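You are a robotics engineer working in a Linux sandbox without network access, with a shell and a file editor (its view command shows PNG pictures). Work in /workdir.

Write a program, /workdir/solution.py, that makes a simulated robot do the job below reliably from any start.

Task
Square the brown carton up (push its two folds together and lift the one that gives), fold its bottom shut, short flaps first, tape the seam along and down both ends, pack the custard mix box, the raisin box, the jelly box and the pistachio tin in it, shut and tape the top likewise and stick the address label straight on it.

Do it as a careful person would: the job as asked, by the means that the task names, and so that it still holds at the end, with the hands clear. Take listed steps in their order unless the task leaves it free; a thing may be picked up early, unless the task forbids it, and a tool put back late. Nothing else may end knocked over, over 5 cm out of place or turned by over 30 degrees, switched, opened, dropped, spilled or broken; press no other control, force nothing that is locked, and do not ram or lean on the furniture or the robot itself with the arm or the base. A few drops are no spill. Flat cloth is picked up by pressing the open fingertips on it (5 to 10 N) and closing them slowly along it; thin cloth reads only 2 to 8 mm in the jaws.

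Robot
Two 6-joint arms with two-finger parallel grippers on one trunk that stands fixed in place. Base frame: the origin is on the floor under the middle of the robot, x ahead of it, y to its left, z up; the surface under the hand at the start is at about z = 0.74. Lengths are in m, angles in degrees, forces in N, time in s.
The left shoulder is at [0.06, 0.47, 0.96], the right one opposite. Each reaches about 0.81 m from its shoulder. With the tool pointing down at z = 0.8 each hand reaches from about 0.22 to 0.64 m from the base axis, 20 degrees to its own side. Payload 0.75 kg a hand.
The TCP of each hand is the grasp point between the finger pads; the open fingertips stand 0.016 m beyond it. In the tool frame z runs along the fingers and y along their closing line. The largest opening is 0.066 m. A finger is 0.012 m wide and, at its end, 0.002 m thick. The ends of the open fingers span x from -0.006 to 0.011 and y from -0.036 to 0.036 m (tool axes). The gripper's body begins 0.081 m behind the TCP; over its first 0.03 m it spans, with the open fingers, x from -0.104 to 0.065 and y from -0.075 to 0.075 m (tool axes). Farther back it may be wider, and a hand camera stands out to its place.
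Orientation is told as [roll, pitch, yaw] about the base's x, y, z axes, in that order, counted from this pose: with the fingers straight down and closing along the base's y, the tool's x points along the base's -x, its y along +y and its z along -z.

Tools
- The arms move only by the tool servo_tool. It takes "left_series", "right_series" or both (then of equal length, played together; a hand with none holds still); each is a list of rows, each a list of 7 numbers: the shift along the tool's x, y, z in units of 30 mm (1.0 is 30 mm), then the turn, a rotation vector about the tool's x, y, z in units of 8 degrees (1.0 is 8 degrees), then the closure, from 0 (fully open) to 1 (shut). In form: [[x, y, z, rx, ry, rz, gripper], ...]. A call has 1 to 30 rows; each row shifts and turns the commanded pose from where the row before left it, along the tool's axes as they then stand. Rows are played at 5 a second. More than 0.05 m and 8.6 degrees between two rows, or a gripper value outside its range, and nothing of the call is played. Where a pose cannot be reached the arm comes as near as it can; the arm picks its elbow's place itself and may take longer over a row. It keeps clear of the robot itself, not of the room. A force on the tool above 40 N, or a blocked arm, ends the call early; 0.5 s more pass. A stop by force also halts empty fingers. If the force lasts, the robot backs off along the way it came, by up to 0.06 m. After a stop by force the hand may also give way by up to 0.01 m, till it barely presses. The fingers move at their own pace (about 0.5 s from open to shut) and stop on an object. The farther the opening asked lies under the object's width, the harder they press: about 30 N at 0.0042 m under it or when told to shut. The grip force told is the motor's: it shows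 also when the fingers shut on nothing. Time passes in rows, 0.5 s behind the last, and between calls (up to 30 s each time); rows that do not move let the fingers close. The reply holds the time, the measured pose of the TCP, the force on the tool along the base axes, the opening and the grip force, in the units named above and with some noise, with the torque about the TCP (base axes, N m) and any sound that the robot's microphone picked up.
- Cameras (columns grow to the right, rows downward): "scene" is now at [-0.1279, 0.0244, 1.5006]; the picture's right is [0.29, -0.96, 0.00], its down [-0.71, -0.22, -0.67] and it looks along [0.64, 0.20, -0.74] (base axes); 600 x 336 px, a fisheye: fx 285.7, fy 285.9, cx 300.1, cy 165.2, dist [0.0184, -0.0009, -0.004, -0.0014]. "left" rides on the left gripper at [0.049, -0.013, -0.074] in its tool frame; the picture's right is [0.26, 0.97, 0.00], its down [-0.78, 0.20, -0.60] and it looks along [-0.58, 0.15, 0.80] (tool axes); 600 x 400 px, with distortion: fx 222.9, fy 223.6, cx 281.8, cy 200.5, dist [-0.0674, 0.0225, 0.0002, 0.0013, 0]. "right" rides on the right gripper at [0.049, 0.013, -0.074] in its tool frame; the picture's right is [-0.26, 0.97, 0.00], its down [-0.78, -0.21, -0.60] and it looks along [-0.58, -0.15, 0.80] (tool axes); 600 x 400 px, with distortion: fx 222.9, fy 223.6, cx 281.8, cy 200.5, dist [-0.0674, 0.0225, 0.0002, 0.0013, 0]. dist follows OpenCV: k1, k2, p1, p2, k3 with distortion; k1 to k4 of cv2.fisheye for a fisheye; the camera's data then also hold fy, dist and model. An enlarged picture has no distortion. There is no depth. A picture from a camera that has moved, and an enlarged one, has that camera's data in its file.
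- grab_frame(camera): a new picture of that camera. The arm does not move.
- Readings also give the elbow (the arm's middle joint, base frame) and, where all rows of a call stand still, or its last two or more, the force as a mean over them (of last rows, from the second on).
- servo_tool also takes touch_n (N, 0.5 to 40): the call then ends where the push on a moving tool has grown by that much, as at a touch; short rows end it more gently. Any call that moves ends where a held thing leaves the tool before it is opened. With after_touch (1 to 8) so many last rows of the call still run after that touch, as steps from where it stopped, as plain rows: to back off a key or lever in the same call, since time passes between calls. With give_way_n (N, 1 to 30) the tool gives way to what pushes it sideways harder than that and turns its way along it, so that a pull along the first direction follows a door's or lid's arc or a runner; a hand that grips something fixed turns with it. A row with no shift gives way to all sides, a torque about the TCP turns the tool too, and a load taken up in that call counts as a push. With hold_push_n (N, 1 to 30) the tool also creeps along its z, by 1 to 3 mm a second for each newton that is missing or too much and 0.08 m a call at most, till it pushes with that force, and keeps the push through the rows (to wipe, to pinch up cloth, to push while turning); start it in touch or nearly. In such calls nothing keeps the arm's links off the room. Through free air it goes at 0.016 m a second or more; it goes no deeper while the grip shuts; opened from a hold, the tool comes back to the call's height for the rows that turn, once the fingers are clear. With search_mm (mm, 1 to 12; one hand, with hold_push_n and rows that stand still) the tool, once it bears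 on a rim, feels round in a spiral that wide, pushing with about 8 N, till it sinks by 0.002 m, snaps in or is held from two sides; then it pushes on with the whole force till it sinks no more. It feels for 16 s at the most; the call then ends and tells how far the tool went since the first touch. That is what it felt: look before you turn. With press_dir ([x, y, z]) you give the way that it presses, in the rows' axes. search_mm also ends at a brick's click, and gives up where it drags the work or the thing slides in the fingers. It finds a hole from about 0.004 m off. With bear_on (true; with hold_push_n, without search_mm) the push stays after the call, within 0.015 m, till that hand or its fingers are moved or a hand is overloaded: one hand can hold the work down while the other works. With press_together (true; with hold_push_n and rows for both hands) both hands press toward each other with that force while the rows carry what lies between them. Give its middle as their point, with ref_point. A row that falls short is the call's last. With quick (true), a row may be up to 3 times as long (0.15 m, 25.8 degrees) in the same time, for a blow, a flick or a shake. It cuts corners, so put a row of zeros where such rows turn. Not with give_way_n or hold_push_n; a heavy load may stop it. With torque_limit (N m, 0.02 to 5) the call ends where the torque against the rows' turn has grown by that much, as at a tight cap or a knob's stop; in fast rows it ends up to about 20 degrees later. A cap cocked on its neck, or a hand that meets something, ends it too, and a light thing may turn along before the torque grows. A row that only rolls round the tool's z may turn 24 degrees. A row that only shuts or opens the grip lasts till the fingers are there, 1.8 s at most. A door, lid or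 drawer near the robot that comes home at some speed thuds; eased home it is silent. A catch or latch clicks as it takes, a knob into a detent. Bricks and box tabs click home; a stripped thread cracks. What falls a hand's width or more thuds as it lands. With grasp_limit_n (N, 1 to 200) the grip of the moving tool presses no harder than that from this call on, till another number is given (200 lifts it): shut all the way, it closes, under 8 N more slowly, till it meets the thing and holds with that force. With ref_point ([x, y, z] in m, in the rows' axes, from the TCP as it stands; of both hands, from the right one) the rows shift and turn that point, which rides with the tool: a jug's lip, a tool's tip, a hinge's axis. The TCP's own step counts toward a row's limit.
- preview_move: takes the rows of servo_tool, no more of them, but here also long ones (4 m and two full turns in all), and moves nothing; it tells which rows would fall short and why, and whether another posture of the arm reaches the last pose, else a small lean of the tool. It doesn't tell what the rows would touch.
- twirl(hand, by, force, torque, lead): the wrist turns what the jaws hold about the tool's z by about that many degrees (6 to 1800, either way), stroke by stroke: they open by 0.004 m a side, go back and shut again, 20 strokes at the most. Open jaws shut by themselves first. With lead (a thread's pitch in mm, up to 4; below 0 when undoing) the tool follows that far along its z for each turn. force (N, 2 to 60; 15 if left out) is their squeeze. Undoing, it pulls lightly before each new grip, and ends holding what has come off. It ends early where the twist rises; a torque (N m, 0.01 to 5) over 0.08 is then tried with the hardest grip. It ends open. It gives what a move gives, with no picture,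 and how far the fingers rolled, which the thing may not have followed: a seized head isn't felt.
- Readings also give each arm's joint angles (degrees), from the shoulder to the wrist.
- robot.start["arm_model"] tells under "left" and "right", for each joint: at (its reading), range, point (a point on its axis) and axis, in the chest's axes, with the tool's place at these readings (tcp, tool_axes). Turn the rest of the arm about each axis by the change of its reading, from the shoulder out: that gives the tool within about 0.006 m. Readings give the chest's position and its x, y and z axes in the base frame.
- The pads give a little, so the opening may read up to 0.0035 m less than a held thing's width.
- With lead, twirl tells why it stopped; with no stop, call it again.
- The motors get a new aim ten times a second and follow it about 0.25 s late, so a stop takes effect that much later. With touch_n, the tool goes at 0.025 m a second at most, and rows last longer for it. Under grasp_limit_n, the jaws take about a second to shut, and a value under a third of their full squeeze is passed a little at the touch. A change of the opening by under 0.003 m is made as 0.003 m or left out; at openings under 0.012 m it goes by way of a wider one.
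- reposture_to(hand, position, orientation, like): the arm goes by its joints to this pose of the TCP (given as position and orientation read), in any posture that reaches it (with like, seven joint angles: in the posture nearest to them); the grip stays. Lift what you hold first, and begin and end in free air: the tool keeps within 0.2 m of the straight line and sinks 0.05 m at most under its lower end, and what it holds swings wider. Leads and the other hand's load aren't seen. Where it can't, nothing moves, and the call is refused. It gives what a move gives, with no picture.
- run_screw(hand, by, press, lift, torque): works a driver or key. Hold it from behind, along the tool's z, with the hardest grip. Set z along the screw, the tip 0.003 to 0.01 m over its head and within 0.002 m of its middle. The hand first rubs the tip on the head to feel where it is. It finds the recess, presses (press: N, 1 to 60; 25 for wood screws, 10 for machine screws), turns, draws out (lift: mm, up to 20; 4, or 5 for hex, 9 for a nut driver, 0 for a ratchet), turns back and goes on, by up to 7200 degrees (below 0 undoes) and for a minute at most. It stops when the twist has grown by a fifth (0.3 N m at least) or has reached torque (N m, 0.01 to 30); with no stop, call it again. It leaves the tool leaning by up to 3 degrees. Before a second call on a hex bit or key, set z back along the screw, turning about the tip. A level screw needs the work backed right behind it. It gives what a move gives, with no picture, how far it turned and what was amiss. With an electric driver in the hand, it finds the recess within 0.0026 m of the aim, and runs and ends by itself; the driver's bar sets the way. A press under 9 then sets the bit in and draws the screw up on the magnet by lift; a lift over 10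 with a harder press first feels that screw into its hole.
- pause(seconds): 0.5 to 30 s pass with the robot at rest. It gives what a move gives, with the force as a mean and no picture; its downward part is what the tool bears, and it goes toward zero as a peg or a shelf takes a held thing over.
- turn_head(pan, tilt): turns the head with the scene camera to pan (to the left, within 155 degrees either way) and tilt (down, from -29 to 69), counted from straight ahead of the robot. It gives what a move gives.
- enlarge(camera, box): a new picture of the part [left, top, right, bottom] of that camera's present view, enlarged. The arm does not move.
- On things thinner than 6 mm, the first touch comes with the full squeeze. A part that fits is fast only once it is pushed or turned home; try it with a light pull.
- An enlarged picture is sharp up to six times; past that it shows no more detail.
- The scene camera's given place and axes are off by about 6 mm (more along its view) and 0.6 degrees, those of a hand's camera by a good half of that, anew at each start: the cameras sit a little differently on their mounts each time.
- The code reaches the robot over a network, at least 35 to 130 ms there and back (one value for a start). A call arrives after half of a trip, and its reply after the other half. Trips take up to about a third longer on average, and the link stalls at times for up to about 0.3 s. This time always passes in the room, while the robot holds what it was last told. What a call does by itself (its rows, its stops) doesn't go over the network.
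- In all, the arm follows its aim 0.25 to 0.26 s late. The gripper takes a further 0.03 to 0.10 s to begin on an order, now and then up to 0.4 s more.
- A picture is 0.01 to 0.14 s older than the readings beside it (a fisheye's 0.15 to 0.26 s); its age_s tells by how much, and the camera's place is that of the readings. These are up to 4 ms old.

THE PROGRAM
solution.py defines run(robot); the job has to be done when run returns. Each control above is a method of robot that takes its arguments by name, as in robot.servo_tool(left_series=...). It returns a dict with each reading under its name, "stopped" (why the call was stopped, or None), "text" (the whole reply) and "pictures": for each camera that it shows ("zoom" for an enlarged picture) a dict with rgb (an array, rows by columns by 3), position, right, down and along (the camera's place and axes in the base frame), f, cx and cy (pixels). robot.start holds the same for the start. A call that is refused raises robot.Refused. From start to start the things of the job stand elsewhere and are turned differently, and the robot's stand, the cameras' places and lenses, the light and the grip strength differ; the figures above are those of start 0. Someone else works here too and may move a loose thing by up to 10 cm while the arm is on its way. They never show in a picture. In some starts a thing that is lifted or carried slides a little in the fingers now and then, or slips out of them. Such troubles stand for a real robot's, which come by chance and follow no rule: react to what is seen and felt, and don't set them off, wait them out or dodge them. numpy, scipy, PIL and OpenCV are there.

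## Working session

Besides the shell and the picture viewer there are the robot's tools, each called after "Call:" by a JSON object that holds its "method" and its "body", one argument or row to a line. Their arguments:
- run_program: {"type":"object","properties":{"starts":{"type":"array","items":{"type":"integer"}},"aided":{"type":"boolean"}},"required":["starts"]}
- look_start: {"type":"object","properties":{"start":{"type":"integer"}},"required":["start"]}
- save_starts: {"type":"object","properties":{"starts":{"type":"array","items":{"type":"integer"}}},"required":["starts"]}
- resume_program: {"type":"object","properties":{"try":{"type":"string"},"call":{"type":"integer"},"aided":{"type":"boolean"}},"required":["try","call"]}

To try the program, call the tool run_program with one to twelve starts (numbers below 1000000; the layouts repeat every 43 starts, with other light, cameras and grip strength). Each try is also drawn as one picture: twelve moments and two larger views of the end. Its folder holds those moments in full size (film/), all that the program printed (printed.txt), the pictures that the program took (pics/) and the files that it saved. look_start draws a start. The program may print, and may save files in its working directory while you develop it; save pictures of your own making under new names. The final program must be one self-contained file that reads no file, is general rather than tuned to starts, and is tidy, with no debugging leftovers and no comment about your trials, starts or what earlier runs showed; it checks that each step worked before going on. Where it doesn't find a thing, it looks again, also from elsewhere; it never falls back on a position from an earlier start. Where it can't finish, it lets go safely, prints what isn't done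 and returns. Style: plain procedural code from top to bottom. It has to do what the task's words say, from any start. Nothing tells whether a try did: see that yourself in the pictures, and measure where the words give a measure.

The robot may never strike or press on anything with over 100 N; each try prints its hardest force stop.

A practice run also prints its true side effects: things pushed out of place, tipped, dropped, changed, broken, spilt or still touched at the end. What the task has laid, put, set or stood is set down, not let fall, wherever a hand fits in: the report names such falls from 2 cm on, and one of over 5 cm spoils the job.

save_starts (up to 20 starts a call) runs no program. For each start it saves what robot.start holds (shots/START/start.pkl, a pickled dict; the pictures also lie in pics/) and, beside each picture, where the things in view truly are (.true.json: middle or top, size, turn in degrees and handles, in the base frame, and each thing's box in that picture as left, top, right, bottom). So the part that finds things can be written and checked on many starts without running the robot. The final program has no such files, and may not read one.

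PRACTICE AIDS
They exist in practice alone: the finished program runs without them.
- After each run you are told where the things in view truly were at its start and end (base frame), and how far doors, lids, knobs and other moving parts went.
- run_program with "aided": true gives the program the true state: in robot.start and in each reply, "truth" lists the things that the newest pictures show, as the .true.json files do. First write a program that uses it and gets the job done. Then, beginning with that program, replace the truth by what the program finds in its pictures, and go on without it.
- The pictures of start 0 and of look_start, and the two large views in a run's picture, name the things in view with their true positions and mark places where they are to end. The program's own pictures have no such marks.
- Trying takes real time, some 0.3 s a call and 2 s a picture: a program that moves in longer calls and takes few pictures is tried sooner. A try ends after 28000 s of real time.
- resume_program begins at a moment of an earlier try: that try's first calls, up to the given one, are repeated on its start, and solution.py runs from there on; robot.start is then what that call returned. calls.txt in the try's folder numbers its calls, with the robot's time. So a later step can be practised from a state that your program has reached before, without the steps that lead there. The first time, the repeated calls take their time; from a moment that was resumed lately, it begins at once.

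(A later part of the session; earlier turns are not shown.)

```bash
cd /workdir && wc -l s/*.py && cat s/40_tape.py
```

```text
   423 s/10_base.py
   257 s/20_vision.py
   167 s/25_survey.py
    47 s/27_room.py
   461 s/30_carton.py
   270 s/40_tape.py
   170 s/50_pack.py
   117 s/60_label.py
   210 s/70_job.py
  2122 total
# ---------------------------------------------------------------- taping
# The gun's axes: x from the handle to the roller, z along the roll's axle.

ROLLER, GUN_GRIP = vec(0.1415, -0.0505, 0), vec(-0.04, -0.017, -0.019)
GUN_HAND, UPRIGHT_GUN = leaning(-X, 4, X), 9
GUN_WAY = vec(0.38, -0.47, TABLE + 0.3)
GUN_OUTLINE = np.array([(x, y, z) for x, y in ((0.15, -0.06), (0.08, 0.04), (0.03, 0.062), (-0.153, -0.03))
                        for z in (-0.029, 0.029)])


def held_gun(numbers):
    """The gun's middle and axes in the tool's axes, from how it has turned and slid in the fingers."""
    axes = GUN_HAND.T @ Rotation.from_rotvec(np.radians(numbers[:3])).as_matrix()
    return -axes @ (GUN_GRIP + numbers[3:]), axes


def gun_grip(place):
    middle, axes = vec(place[0], place[1], TABLE + 0.029), rot(Z, place[2])
    tips = middle + axes @ GUN_GRIP
    for skew in (0, 3, -3, 6, -6, 9, -9, 12, -12):
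        hand = rot(Z, skew) @ axes @ GUN_HAND
        postures = [solve('right', (tips + Z * up, hand)) for up in (0, 0.1, 0.2)]
        if all(allowed(q) and abs(q[5] - postures[0][5]) < 90 and abs(q[5]) < 167 for q in postures):
            return tips, hand
    raise RuntimeError('the tape gun lies out of reach')


def on_gun_way(tips, axes, up=0.0):
    """The pose half way between the gun's place and the carton, with the wrist rolled as at the gun's place."""
    return GUN_WAY + Z * up, rot(Z, -heading(tips - shoulder('right'))) @ axes


def take_gun():
    """Lifts the gun in a light grip, so that its nose sinks till the handle lies against the hand."""
    place = state['places']['tape gun'] if 'tape gun' in state['places'] else find_thing('tape gun')
    arms['right']['grip'] = 0.0
    for _ in range(6):
        tips, axes = gun_grip(place)
        swing(right=(tips + Z * 0.11, axes), wait=3)
        near = sight('right', lying_gun, place, (0.01, 0.01, 5), 0.06, place[2] + np.arange(-30, 31, 6))
        if near is None:
            park('right')
            place = find_thing('tape gun', place)
            continue
        place, before = near, tips
        tips, axes = gun_grip(place)
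        if np.linalg.norm(tips - before) > 0.02 or abs(solve('right', (tips, axes))[5] - arms['right']['joints'][5]) > 30:
            continue
        move(right=(tips + Z * 0.05, axes), speed=0.015)
        settle('right')
        if lies_at([grab('right')], lying_gun(place)) and approach('right', (tips, axes)):
            jaws(right=1, grasp_limit_n=14)
            brief(f'gun {read_gap("right")} {state["reply"]["right_finger_force"]}')
            if 0.016 < read_gap('right') < 0.028:
                state.setdefault('gun_home', place)
                state['places'].pop('tape gun', None)
                hold_gun(vec(0, 47, 0, 0, 0, 0))
                move(right=(tips + Z * 0.02, axes), speed=0.005)
                move(right=(tips + Z * 0.155, axes), speed=0.015)
                jaws(right=1, grasp_limit_n=200)
                brief(f'gun {read_gap("right")} {state["reply"]["right_finger_force"]}')
                move(right=[(tips + Z * 0.2, axes), on_gun_way(tips, axes)], speed=0.02)
                return
            jaws(right=0)
        move(right=shifted('right', Z * 0.08), speed=0.015)
    raise RuntimeError('the tape gun cannot be picked up')


def hold_gun(numbers):
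    middle, axes = held_gun(numbers)
    state['gun'] = numbers
    arms['right'].update(holds='tape gun', point=middle + axes @ ROLLER, load=middle + GUN_OUTLINE @ axes.T)


def gun_in_hand(numbers, hub=False):
    (tips, hand), (middle, axes) = read_pose('right'), held_gun(numbers)
    return gun_shape(tips + hand @ middle, hand @ axes, hub)


def measure_gun(pictures, guesses, spread):
    """Notes how the gun sits in the fingers, from the guess that comes to fit the pictures best."""
    hold_gun(max((measure(pictures, gun_in_hand, guess, spread) for guess in guesses), key=lambda found: found[2])[0])
    for p in pictures: seen(p, gun_in_hand, state['gun'], 0, 0)


def gun_sits_well(play=0.0):
    """Follows with the hand's camera how the gun gives way in the fingers; a tilt within the play is left to right itself."""
    picture = dict(grab('right'), dark=-1)
    numbers, share, count = fit(lambda numbers: [(picture, gun_in_hand(numbers, hub)) for hub in (False, True)],
                                state['gun'], (2, 4, 4, 0.001, 0.0005, 0.001), (0.014, 0.008, 0.005, 0.003))
    brief('', state.update(share=share))
    numbers[1] += np.clip(state['gun'][1] - numbers[1], -play, play)
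    hold_gun(numbers)
    return (share > 0.35 and count > 40 and 24 < numbers[1] < 60 and np.linalg.norm(numbers[3:]) < 0.016
            and 0.019 < read_gap('right') < 0.0262)


def gun_at(box, u, z, lean):
    """The hand's pose with the roller over the seam and the handle leaning along it."""
    down = -Z * cos(lean) - box['along'] * sin(lean)
    axle = np.cross(Z, box['along'])
    axes = np.column_stack([down, np.cross(axle, down), axle]) @ held_gun(state['gun'] * (0, 1, 0, 0, 0, 0))[1].T
    return in_reach('right', box_point(box, u, 0, z), axes, arms['right']['point'], 0.592)


def roller_place(box):
    """Where the roller is: along the seam, across it and over the rim."""
    tips, axes = read_pose('right')
    offset = tips + axes @ arms['right']['point'] - box_point(box, 0, 0, 0)
    return vec(offset @ box['along'], offset @ np.cross(box['along'], Z), offset[2])


def roll(box, u, z, lean, push=np.zeros(3), speed=0.006):
    """Leads the roller there and gives the sounds that were heard. What the arm misses by is made up for next time."""
    state['heard'] = ''
    tips, axes = gun_at(box, u, z, lean)
    move(right=(tips + state['steer'], axes), speed=speed, free=False, push={'right': push})
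    miss = box_point(box, *roller_place(box)) - box_point(box, u, 0, z)
    miss = miss - push * (push @ miss) / max(push @ push, 1e-6)
    state['steer'] = np.clip(state['steer'] - 0.6 * miss, -0.015, 0.015)
    well = gun_sits_well(1.5 * (push[2] < 0))
    gun_note(f'{u:.3f} {z:.3f} L{lean:.0f} F{np.linalg.norm(push):.1f} {state["heard"]} {ints(roller_place(box)*1000)} g{read_gap("right")*1000:.1f} n={ints(state["gun"]*(1,1,1,1e3,1e3,1e3))} s={state["share"]:.1f} st={ints(box_axes(box)@state["steer"]*1000)}')
    if not well:
        raise RuntimeError('the tape gun has slipped in the fingers')
    return state['heard']


def lay_along(box, *places):
    """Rolls over the top from place to place. Where no tape comes off the roll, it goes back and presses harder."""
    for start, end in zip(places, places[1:]):
        for force in (11, 15, 19):
            if force > 11 or abs(roller_place(box)[1]) > 0.0055:
                for u in roller_place(box)[0], start:
                    roll(box, u, 0.024, UPRIGHT_GUN)
                roll(box, start, 0.016, UPRIGHT_GUN, -Z * force)
            if 'rip' in roll(box, end, 0.016, UPRIGHT_GUN, -Z * force):
                break
        else:
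            raise RuntimeError('the tape does not stick to the seam')


def hold_corner(box):
    """The left hand makes way for the gun and presses on the far left corner instead."""
    way = rot(Z, -47) @ box['along']

    def corner(z, out=0.0):
        return box_point(box, 0.06, 0.06, z) + way * out, leaning(way, 62, way)

    back_off('left', 0.018)
    arms['left']['grip'] = 0.8
    move(left=[corner(0.03, 0.03), corner(0.015)], speed=0.015)
    move(left=corner(0.004), speed=0.005, free=False, push={'left': -Z * 12})


def back_off(hand, distance):
    """Takes the load off the fingertips and draws them back."""
    move(**{hand: arms[hand]['aim']}, free=False)
    move(**{hand: shifted(hand, unit(Z * 0.5 - arms[hand]['aim'][1][:, 2]) * distance)}, speed=0.006, free=False)


def press_wall(box, end, z, lean, usual):
    """Presses the roller on an end wall: harder each time, but less hard as the gun twists in the fingers."""
    force = min(max(np.linalg.norm(arms['right']['push']) + 1.3, usual),
                usual * np.interp(abs(state['gun'][2]), (2, 4, 6.5, 8.5), (1.6, 1, 1, 0.5)))
    return roll(box, 0.122 * end, z, lean, -box['along'] * end * force, 0.004)


def hover(box, u, z, lean):
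    """Brings the roller to that place beside the carton, and makes sure that it has got there."""
    for _ in range(4):
        roll(box, u, z, lean, speed=0.01)
        if np.linalg.norm(roller_place(box) - (u, 0, z)) < 0.004:
            return


def tape_right_end(box):
    """Lays the tape up the right wall, over the edge and along the top as far as the left hand allows."""
    along = box['along']
    swing(right=gun_at(box, -0.21, 0.03, -20), turn=8, wait=3)
    measure_gun([close_up(grab('scene'), gun_in_hand(state['gun'])), grab('right')],
                [state['gun'] + vec(0, more, 0, 0, 0, 0) for more in (-10, 0, 10)], (2, 8, 2, 0.006, 0.001, 0.004))
    if not gun_sits_well():
        raise RuntimeError('the tape gun does not sit right in the hand')
    gun_note('hang')
    state['steer'] = np.zeros(3)
    for force in (5.5, 6.5, 7.5):
        move(right=gun_at(box, -0.15, -0.04, -55), speed=0.02)
        hover(box, -0.128, -0.04, -55)
        for z in (-0.038, -0.04, -0.032):
            press_wall(box, -1, z, -55, force)
        heard = ''.join(press_wall(box, -1, z, -55, force) for z in (-0.022, -0.012, -0.003))
        roll(box, -0.126, 0.004, -50)
        roll(box, -0.118, 0.024, -25, speed=0.01)
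        hover(box, -0.1, 0.025, UPRIGHT_GUN)
        heard += roll(box, -0.1, 0.016, UPRIGHT_GUN, -Z * 11)
        if 'rip' in heard and 'snap' not in heard:
            return lay_along(box, -0.1, -0.065, -0.03)
        move(right=[gun_at(box, -0.1, 0.035, 0), gun_at(box, -0.16, 0.03, -25)], speed=0.015)
    raise RuntimeError('the tape does not stick to the right end')


def tape_left_end(box):
    """Lays the tape along the rest of the top, over the edge and down the left wall, and cuts it there."""
    lay_along(box, -0.03, 0.005, 0.04, 0.075)
    for force in (5.5, 6.5, 7.5):
        roll(box, 0.098, 0.016, UPRIGHT_GUN, -Z * 11)
        roll(box, 0.1, 0.024, UPRIGHT_GUN)
        roll(box, 0.122, 0.018, 45, speed=0.01)
        hover(box, 0.129, -0.002, 69)
        heard = [press_wall(box, 1, z, 69, force) for z in (-0.002, -0.004, -0.013, -0.022, -0.031, -0.04)]
        if 'rip' in ''.join(heard[2:]) and 'snap' not in ''.join(heard):
            break
        move(right=[gun_at(box, 0.145, -0.04, 69), gun_at(box, 0.14, 0.03, 45)], speed=0.015)
        hover(box, 0.07, 0.026, UPRIGHT_GUN)
        roll(box, 0.07, 0.016, UPRIGHT_GUN, -Z * 11)
    else:
        raise RuntimeError('the tape does not stick to the left end')
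    for lean in (56, 46, 41, 36, 31, 26):
        if press_wall(box, 1, -0.041, lean, force).endswith('snap'):
            break
    else:
        raise RuntimeError('the tape is not cut')
    move(right=gun_at(box, 0.145, -0.04, 42), speed=0.006, free=False)
    move(right=[gun_at(box, 0.16, 0.04, 25), gun_at(box, 0.1, 0.1, 0), gun_at(box, -0.2, 0.1, -10)], speed=0.02)


def put_gun_back():
    """Sets the gun's nose on the table and lowers the handle; if it has slipped, the head sees first how it hangs."""
    tips, axes = gun_grip(state['gun_home'])
    forward = unit(axes[:, 0] * vec(1, 1, 0))
    nose = vec(*(tips + forward * 0.19)[:2], TABLE)

    def lowered(angle, up=0.0):
        arm = tips + forward * state['gun'][3] + Z * max(state['gun'][5] - 0.004, 0) - nose
        return in_reach('right', nose + rot(np.cross(Z, forward), angle) @ arm + Z * up, axes, reach=0.6)

    swing(right=on_gun_way(tips, axes, 0.05), turn=8, wait=3)
    if not gun_sits_well():
        measure_gun([enlarge(grab('scene'), GUN_WAY, 0.2)],
                    [vec(0, turn, 0, slide, 0, 0) for turn in range(25, 96, 10) for slide in np.arange(0.01, -0.1, -0.015)],
                    (5, 6, 8, 0.008, 0.002, 0.005))
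    gun_note(f'lay down n={ints(state["gun"]*(1,1,1,1e3,1e3,1e3))} s={state["share"]:.1f}')
    steepest = min(state['gun'][1] + 4, 85)
    move(right=lowered(steepest, 0.035))
    move(right=[lowered(angle) for angle in np.linspace(steepest, 0, 8)], speed=0.01, free=False)
    release('right')
    state['places']['tape gun'] = state['gun_home']
    move(right=shifted('right', Z * 0.13))


def covered(picture, points, across):
    """Whether tape, which is deeper in colour than the card beside it, lies on both sides of these points."""
    beside, on = (np.array([sample(picture['saturation'], project(picture, points + across * v)) for v in (-far, far)])
                  for far in (0.055, 0.006))
    print('  tape', np.round(np.nanmedian(beside), 2), np.round(on.min(0), 1))
    return (on > 1.18 * np.nanmedian(beside)).mean() > 0.85


def is_taped(box):
    """Looks along the seam and at the left end with the head, and at the right end with the right hand."""
    across = np.cross(box['along'], Z)
    seam = np.linspace(box_point(box, -0.1, 0, SHUT), box_point(box, 0.1, 0, SHUT), 14)
    left, right = (np.linspace(box_point(box, u, 0, -0.004), box_point(box, u, 0, -0.028), 5) for u in (0.108, -0.108))
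    picture = close_up(grab('scene'), box['shape'])
    arms['right']['grip'] = 0.0
    view = looking_at('right', right[-1] - Z * 0.05, unit(Z * 1.3 - box['along']), 0.3, box['along'])
    swing(right=in_reach('right', *view), wait=3)
    seen_from_right = grab('right')
    park('right')
    return covered(picture, seam, across) & covered(picture, left, across) & covered(seen_from_right, right, across)
```

```bash
cd /workdir && cat s/10_base.py
```

```text
import cv2
import numpy as np
from scipy import ndimage, optimize
from scipy.spatial.transform import Rotation

X, Y, Z = np.eye(3)
HANDS = ('left', 'right')
SIDE = {'left': 1, 'right': -1}
TABLE = 0.74

state = {}
arms = {}


# ---------------------------------------------------------------- geometry

def vec(*values):
    return np.array(values, float)


def unit(v):
    return v / np.linalg.norm(v)


def sin(degrees):
    return np.sin(np.radians(degrees))


def cos(degrees):
    return np.cos(np.radians(degrees))


def rot(axis, degrees):
    return Rotation.from_rotvec(unit(axis) * np.radians(degrees)).as_matrix()


def rotvec(matrix):
    return np.degrees(Rotation.from_matrix(matrix).as_rotvec())


def heading(v):
    return np.degrees(np.arctan2(v[1], v[0]))


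def wrap(degrees, period=360):
    return (degrees + period / 2) % period - period / 2


def tool_axes(z, x):
    """Tool axes with the fingers along z and the camera's side towards x."""
    z = unit(z)
    x = unit(x - z * (z @ x))
    return np.column_stack([x, np.cross(z, x), z])


# ---------------------------------------------------------------- arm model
# A pose is (place of the fingertips, tool axes).

DOWN = np.diag([-1.0, 1.0, -1.0])
UPPER_ARM, FOREARM, HAND, TIP = 0.3059, 0.3, 0.2157, 0.016
JOINT_LOW = vec(-172, -102, 5, -172, -103, -172)
JOINT_HIGH = vec(172, 68, 175, 172, 124, 172)
JOINT_LAG = vec(0.1, 0.66, 0.37, 0.2, 0.22, 0.15)
JOINT_STIFFNESS = vec(68, 240, 220, 55, 70, 10)
OUTLINE = np.array([(x, side * y, z) for side in (-1, 1) for x, y, z in (
    (0, 0.036, 0), (0.066, 0.025, -0.086), (0.066, 0.025, -0.116), (0, 0.08, -0.097), (0, 0.08, -0.141),
    (-0.106, 0.025, -0.097), (-0.106, 0.025, -0.166), (0.03, 0.03, -0.25), (-0.03, 0.03, -0.25))])


def shoulder(hand):
    return vec(0.06, 0.47 * SIDE[hand], 0.96)


def joint_signs(hand):
    return vec(-SIDE[hand], 1, 1, -SIDE[hand], 1, -SIDE[hand])


def chain(hand, joints):
    """Pose, joint axes and points on those axes at these joint angles."""
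    q = joints * joint_signs(hand)
    waist = rot(Z, q[0])
    elbow = shoulder(hand) + waist @ rot(Y, q[1] + 11.31) @ Z * UPPER_ARM
    forearm = waist @ rot(Y, q[1] + q[2] - 90)
    wrist = elbow + forearm @ X * FOREARM
    bent = forearm @ rot(X, q[3]) @ rot(Y, q[4])
    axes = np.array([Z, waist @ Y, waist @ Y, forearm @ X, bent @ Y, bent @ X])
    points = np.array([shoulder(hand), shoulder(hand), elbow, wrist, wrist, wrist])
    pose = (wrist + bent @ X * HAND, bent @ rot(X, q[5]) @ rot(Y, -90) @ DOWN)
    return pose, axes * joint_signs(hand)[:, None], points


def flip(joints):
    """The same pose with the wrist bent the other way."""
    return joints * vec(1, 1, 1, 1, -1, 1) + vec(0, 0, 0, 180, 0, 180)


def solve(hand, pose, near=None):
    """Joint angles for a pose: nearest to `near`, else with the wrist bent down."""
    wrist = pose[0] - HAND * pose[1][:, 2] - shoulder(hand)
    out, far = np.hypot(wrist[0], wrist[1]), np.linalg.norm(wrist)
    if far > UPPER_ARM + FOREARM - 0.004:
        return None
    lean = np.arctan2(out, wrist[2]) - np.arccos(
        (UPPER_ARM ** 2 + far ** 2 - FOREARM ** 2) / (2 * UPPER_ARM * far))
    pitch = np.degrees(np.arctan2(UPPER_ARM * np.cos(lean) - wrist[2], out - UPPER_ARM * np.sin(lean)))
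    lift = np.degrees(lean) - 11.31
    rest = (rot(Z, heading(wrist)) @ rot(Y, pitch)).T @ pose[1] @ DOWN @ rot(Y, 90)
    roll, bend, twist = Rotation.from_matrix(rest).as_euler('XYX', degrees=True)
    q = vec(heading(wrist), lift, pitch + 90 - lift, roll, bend, twist) * joint_signs(hand)
    if near is None:
        return q
    return min((near + wrap(c - near) for c in (q, flip(q))), key=lambda c: np.abs(c - near).sum())


def allowed(joints):
    return joints is not None and (joints > JOINT_LOW).all() and (joints < JOINT_HIGH).all()


def in_reach(hand, point, axes, held=np.zeros(3), reach=0.582):
    """The pose that brings the fingertips, or a held point, there; the hand leans towards its shoulder as far as that takes."""
    back, arm = shoulder(hand) - point, held + Z * HAND
    for lean in range(46):
        leant = rot(np.cross(back, axes @ arm), lean) @ axes
        if np.linalg.norm(back + leant @ arm) < reach:
            break
    return point - leant @ held, leant


# ---------------------------------------------------------------- moving

def note(reply):
    state.update(reply=reply, heard=state['heard'] + reply.get('heard', ''))
    return reply


def told_joints(hand):
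    return np.delete(state['reply'][hand + '_joint angles'], 2)


def told_pose(hand):
    axes = Rotation.from_euler('xyz', state['reply'][hand + '_orientation'], degrees=True).as_matrix() @ DOWN
    return vec(*state['reply'][hand + '_position']) + axes[:, 2] * TIP, axes


def corrected(hand, pose, joints, offset):
    """Where a pose that rides on the hand truly is, when the joints stand off their readings by `offset`."""
    (told, told_axes), (true, true_axes) = chain(hand, joints)[0], chain(hand, joints + offset)[0]
    turn = true_axes @ told_axes.T
    return true + turn @ (pose[0] - told), turn @ pose[1]


def read_joints(hand):
    return told_joints(hand) + arms[hand]['offset']


def read_pose(hand):
    return corrected(hand, told_pose(hand), told_joints(hand), arms[hand]['offset'])


def read_gap(hand):
    return state['reply'][hand + '_finger_gap']


def aim_at_reading(hand):
    arms[hand].update(aim=read_pose(hand), joints=read_joints(hand), way=np.zeros(6), push=np.zeros(3))


def rest_at_reading(hand):
    """After a stop, the robot counts its rows from the measured pose."""
    aim_at_reading(hand)
    arms[hand]['sent'] = told_pose(hand)


def wake_up(robot):
    state.update(robot=robot, heard='', heap=(np.zeros(3), 0, 0), guesses=[], label=None, board=None, tried_folds=False,
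                 dropped=set(), on_side=set(), stacks={-1: 0, 1: 0},
                 mounts={camera: np.zeros(6) for camera in HANDS + ('scene',)})
    note(robot.start)
    for hand in HANDS:
        arms[hand] = {'grip': 0.0, 'sag': vec(0, -0.3, 0.05, 0, -0.14, 0), 'push': np.zeros(3),
                      'point': np.zeros(3), 'load': np.zeros((1, 3)), 'offset': np.zeros(6), 'holds': None}
        rest_at_reading(hand)


def step_count(a, b, speed, turn):
    steps = max(np.linalg.norm(b[0] - a[0]) / speed, np.linalg.norm(rotvec(a[1].T @ b[1])) / turn)
    return max(1, int(np.ceil(steps - 1e-6)))


def between(a, b, share):
    turn = Rotation.from_rotvec(np.radians(rotvec(a[1].T @ b[1])) * share).as_matrix()
    return a[0] + (b[0] - a[0]) * share, a[1] @ turn


def row_between(a, b, grip):
    shift = (b[0] - b[1][:, 2] * TIP) - (a[0] - a[1][:, 2] * TIP)
    return [float(v) for v in (*(a[1].T @ shift / 0.03), *(rotvec(a[1].T @ b[1]) / 8), grip)]


def commands(hand, path, push):
    """Poses that lead the soft, sticking joints along the path while the tip pushes."""
    arm = arms[hand]
    joints, way, poses = arm['joints'], arm['way'].copy(), []
    mark = read_joints(hand) if not arm['push'].any() and not push.any() else joints
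    for count, pose in enumerate(path, 1):
        joints = solve(hand, pose, joints)
        if not allowed(joints):
            raise RuntimeError(f'the {hand} hand cannot reach {np.round(pose[0], 3)}')
        moving = np.abs(joints - mark) > 0.15
        way, mark = np.where(moving, np.sign(joints - mark), way), np.where(moving, joints, mark)
        _, axes, points = chain(hand, joints)
        force = arm['push'] + (push - arm['push']) * count / len(path)
        give = np.degrees(np.cross(axes, pose[0] + pose[1] @ arm['point'] - points) @ force / JOINT_STIFFNESS)
        poses.append(chain(hand, joints - arm['offset'] + way * JOINT_LAG + arm['sag'] + give)[0])
    return poses, joints, way


def play(paths, free=True, push=None, **options):
    """Plays one pose a row, and tells whether it got through untouched. In free air the lag is learned as sag."""
    push = {hand: (push or {}).get(hand, np.zeros(3)) for hand in paths}
    plans = {hand: commands(hand, paths[hand], push[hand]) for hand in paths}
    sent = {hand: [arms[hand]['sent']] for hand in paths}
    for stage in zip(*(plans[hand][0] for hand in paths)):
        steps = max(step_count(sent[hand][-1], goal, 0.046, 8.4) for hand, goal in zip(paths, stage))
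        for hand, goal in zip(paths, stage):
            sent[hand] += [between(sent[hand][-1], goal, k / steps) for k in range(1, steps + 1)]
    for first in range(0, len(sent[hand]) - 1, 30):
        poses = {hand: sent[hand][first:first + 31] for hand in paths}
        series = {hand + '_series': [row_between(a, b, arms[hand]['grip']) for a, b in zip(part, part[1:])]
                  for hand, part in poses.items()}
        stopped = note(state['robot'].servo_tool(**series, **options))['stopped']
        if not stopped and any('out of reach' in key for key in state['reply']):
            rest = skip_ahead(paths, push)
            return not rest[hand] or play(rest, free, push, **options)
        for hand, part in poses.items():
            arms[hand]['sent'] = part[-1]
            if stopped:
                rest_at_reading(hand)
            if stopped and "on the row's line" in stopped:
                way = unit(part[-1][0] - part[0][0])
                arms[hand]['sent'] = (part[0][0] + way * (way @ (told_pose(hand)[0] - part[0][0])), part[-1][1])
                return False
        if stopped:
            raise RuntimeError(f'a move was {stopped}')
    for hand in paths:
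        arm = arms[hand]
        arm.update(aim=paths[hand][-1], joints=plans[hand][1], way=plans[hand][2], push=push[hand])
        lag = arm['joints'] - read_joints(hand)
        if free and not push[hand].any() and np.abs(lag).max() < 6:
            arm['sag'] = arm['sag'] + 0.8 * np.clip(lag, -2.5, 2.5)
    return True


def skip_ahead(paths, push):
    """Takes the arms by their joints past a row that a straight wrist has not followed. Gives the rest of the paths."""
    misses = sum(np.array([step_count(read_pose(hand), pose, 0.003, 0.7) for pose in paths[hand]]) for hand in paths)
    done = misses.argmin() + 3
    for hand in paths:
        reposture(hand, commands(hand, paths[hand][:done], push[hand])[1])
    return {hand: paths[hand][done:] for hand in paths}


def as_lists(left, right):
    goals = {hand: goal for hand, goal in zip(HANDS, (left, right)) if goal is not None}
    goals = {hand: goal if isinstance(goal, list) else [goal] for hand, goal in goals.items()}
    longest = max(len(goal) for goal in goals.values())
    return {hand: goal + goal[-1:] * (longest - len(goal)) for hand, goal in goals.items()}


def move(left=None, right=None, speed=0.03, turn=7, wait=1, **options):
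    """Straight lines through the given poses; speed and turn are per row."""
    goals = as_lists(left, right)
    paths = {hand: [arms[hand]['aim']] for hand in goals}
    for stage in zip(*goals.values()):
        steps = max(step_count(paths[hand][-1], goal, speed, turn) for hand, goal in zip(goals, stage))
        for hand, goal in zip(goals, stage):
            start = paths[hand][-1]
            paths[hand] += [between(start, goal, k / steps) for k in range(1, steps + 1)]
    return play({hand: path[1:] + path[-1:] * wait for hand, path in paths.items()}, **options)


def approach(hand, pose):
    """Goes there gently, and tells whether it got through untouched. Joints that turn round feel like a touch at first."""
    start = arms[hand]['aim']
    move(**{hand: between(start, pose, min(0.5, 0.01 / np.linalg.norm(pose[0] - start[0])))}, speed=0.006, wait=0)
    return move(**{hand: pose}, speed=0.006, touch_n=9)


def clears(hand, joints):
    """Whether the hand and its load pass over the things on the table."""
    place, axes = chain(hand, joints)[0]
    points = place + np.vstack([OUTLINE, arms[hand]['load']]) @ axes.T
    middle, radius, top = state['heap']
    near = np.linalg.norm((points - middle)[:, :2], axis=1) < radius
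    return (points[:, 2] > TABLE + np.where(near, max(top + 0.025, 0.11), 0.11)).all()


def swing(left=None, right=None, turn=7, wait=1, flipped=(), **options):
    """Even joint motion to the given poses: up, over the things on the table and down."""
    goals = {hand: goal for hand, goal in zip(HANDS, (left, right)) if goal is not None}
    ends, paths = {}, {}
    for hand, goal in goals.items():
        end = solve(hand, goal)
        ends[hand] = wrap(flip(end)) if hand in flipped and end is not None else end
        if not allowed(ends[hand]):
            raise RuntimeError(f'the {hand} hand cannot reach {np.round(goal[0], 3)}')
    steps = max(max(step_count(arms[hand]['aim'], goal, 0.03, turn),
                    int(np.abs(ends[hand] - arms[hand]['joints']).max() / turn) + 1) for hand, goal in goals.items())
    lift = vec(0, -1.5, 0, 0, 0, 0)
    for hand in goals:
        line = np.linspace(arms[hand]['joints'], ends[hand], steps + 1)
        need = np.array([next((k for k in range(30) if clears(hand, q + lift * k) or not allowed(q + lift * (k + 1))), 30)
                         for q in line])
        need = (need[None] - np.abs(np.arange(steps + 1)[None] - np.arange(steps + 1)[:, None])).max(1)
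        route = [line[0] + lift * k for k in range(2, need[0], 2)] + list(line + need[:, None] * lift)
        paths[hand] = [chain(hand, q)[0] for q in route + [line[-1] + lift * k for k in range(need[-1] - 1, -1, -2)]]
        paths[hand].append(goals[hand])
    longest = max(len(path) for path in paths.values()) + wait - 1
    play({hand: path + path[-1:] * (longest - len(path)) for hand, path in paths.items()}, **options)
    for hand in goals:
        if np.abs(read_joints(hand) - ends[hand]).max() > 45:
            reposture(hand, ends[hand])


def reposture(hand, joints):
    told = joints - arms[hand]['offset']
    place, axes = chain(hand, told)[0]
    note(state['robot'].reposture_to(
        hand=hand, position=(place - axes[:, 2] * TIP).tolist(), like=np.insert(told, 2, 0).tolist(),
        orientation=Rotation.from_matrix(axes @ DOWN).as_euler('xyz', degrees=True).tolist()))
    arms[hand].update(aim=chain(hand, joints)[0], sent=(place, axes), joints=joints, way=np.zeros(6))


def shifted(hand, shift):
    return in_reach(hand, arms[hand]['aim'][0] + shift, arms[hand]['aim'][1], reach=0.596)


def settle(*hands):
    """Takes out what is left of the lag, in free air."""
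    for _ in range(2):
        late = [h for h in hands if np.linalg.norm(read_pose(h)[0] - arms[h]['aim'][0]) > 0.002]
        if late:
            move(**{hand: arms[hand]['aim'] for hand in late})


def jaws(left=None, right=None, **options):
    """Sets the closure, 0 open to 1 shut, and leaves the arms as they are."""
    series = {}
    for hand, closure in zip(HANDS, (left, right)):
        if closure is not None:
            arms[hand]['grip'] = float(closure)
            series[hand + '_series'] = [[0.0] * 6 + [float(closure)]]
    if note(state['robot'].servo_tool(**series, **options))['stopped']:
        for name in series:
            rest_at_reading(name.split('_')[0])


def release(hand, closure=0):
    jaws(**{hand: closure})
    arms[hand].update(holds=None, point=np.zeros(3), load=np.zeros((1, 3)))


def pause(seconds):
    note(state['robot'].pause(seconds=seconds))


# ---------------------------------------------------------------- cameras

def turn_head(pan, tilt):
    note(state['robot'].turn_head(pan=float(pan), tilt=float(tilt)))


def placed(picture, mount, offset=None):
    """The picture with its camera where it truly is; a mount is a shift and a turn in the camera's own axes."""
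    pose = picture['told']
    if picture['camera'] in HANDS:
        pose = corrected(picture['camera'], pose, picture['joints'], offset)
    frame = pose[1] @ picture['frame']
    axes = frame @ Rotation.from_rotvec(np.radians(mount[3:])).as_matrix() @ frame.T @ pose[1]
    return dict(picture, position=pose[0] + frame @ mount[:3], right=axes[:, 0], down=axes[:, 1], along=axes[:, 2])


def received(picture, camera, whole=None):
    axes = np.column_stack([picture['right'], picture['down'], picture['along']])
    axes = Rotation.from_matrix(axes).as_matrix()
    picture = dict(picture, camera=camera, told=(vec(*picture['position']), axes),
                   frame=np.eye(3) if whole is None else axes.T @ whole['told'][1],
                   joints=told_joints(camera) if camera in HANDS else None)
    picture = placed(picture, state['mounts'][camera], arms[camera]['offset'] if camera in HANDS else None)
    return develop(picture, None if whole is None else whole['white'])


def grab(camera):
    return received(state['robot'].grab_frame(camera=camera)['pictures'][camera], camera)


def project(picture, points):
    offset = np.asarray(points) - picture['position']
    x, y, z = offset @ picture['right'], offset @ picture['down'], offset @ picture['along']
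    k = picture.get('dist')
    if picture.get('model') == 'fisheye':
        radius = np.hypot(x, y) + 1e-12
        angle = np.arctan2(radius, z)
        scale = angle * np.polyval([k[3], k[2], k[1], k[0], 1], angle ** 2) / radius
        a, b = x * scale, y * scale
    else:
        a, b = x / np.maximum(z, 1e-3), y / np.maximum(z, 1e-3)
        if picture.get('model') == 'radial':
            r2 = np.minimum(a * a + b * b, 6)
            scale = np.polyval([k[4], k[1], k[0], 1], r2)
            a, b = (a * scale + 2 * k[2] * a * b + k[3] * (r2 + 2 * a * a),
                    b * scale + k[2] * (r2 + 2 * b * b) + 2 * k[3] * a * b)
    return np.stack([picture['cx'] + picture['f'] * a, picture['cy'] + picture.get('fy', picture['f']) * b], -1)


def enlarge(picture, point, radius):
    """A sharper picture of what lies within that radius of a point."""
    height, width = picture['rgb'].shape[:2]
    half = np.clip(radius * picture['f'] / np.linalg.norm(point - picture['position']), 20, height / 2 - 1)
    u, v = np.clip(project(picture, point), half, (width - half, height - half))
    box = [int(u - half), int(v - half), int(u + half), int(v + half)]
    zoom = state['robot'].enlarge(camera=picture['camera'], box=box)['pictures']['zoom']
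    return received(zoom, picture['camera'], picture)
```

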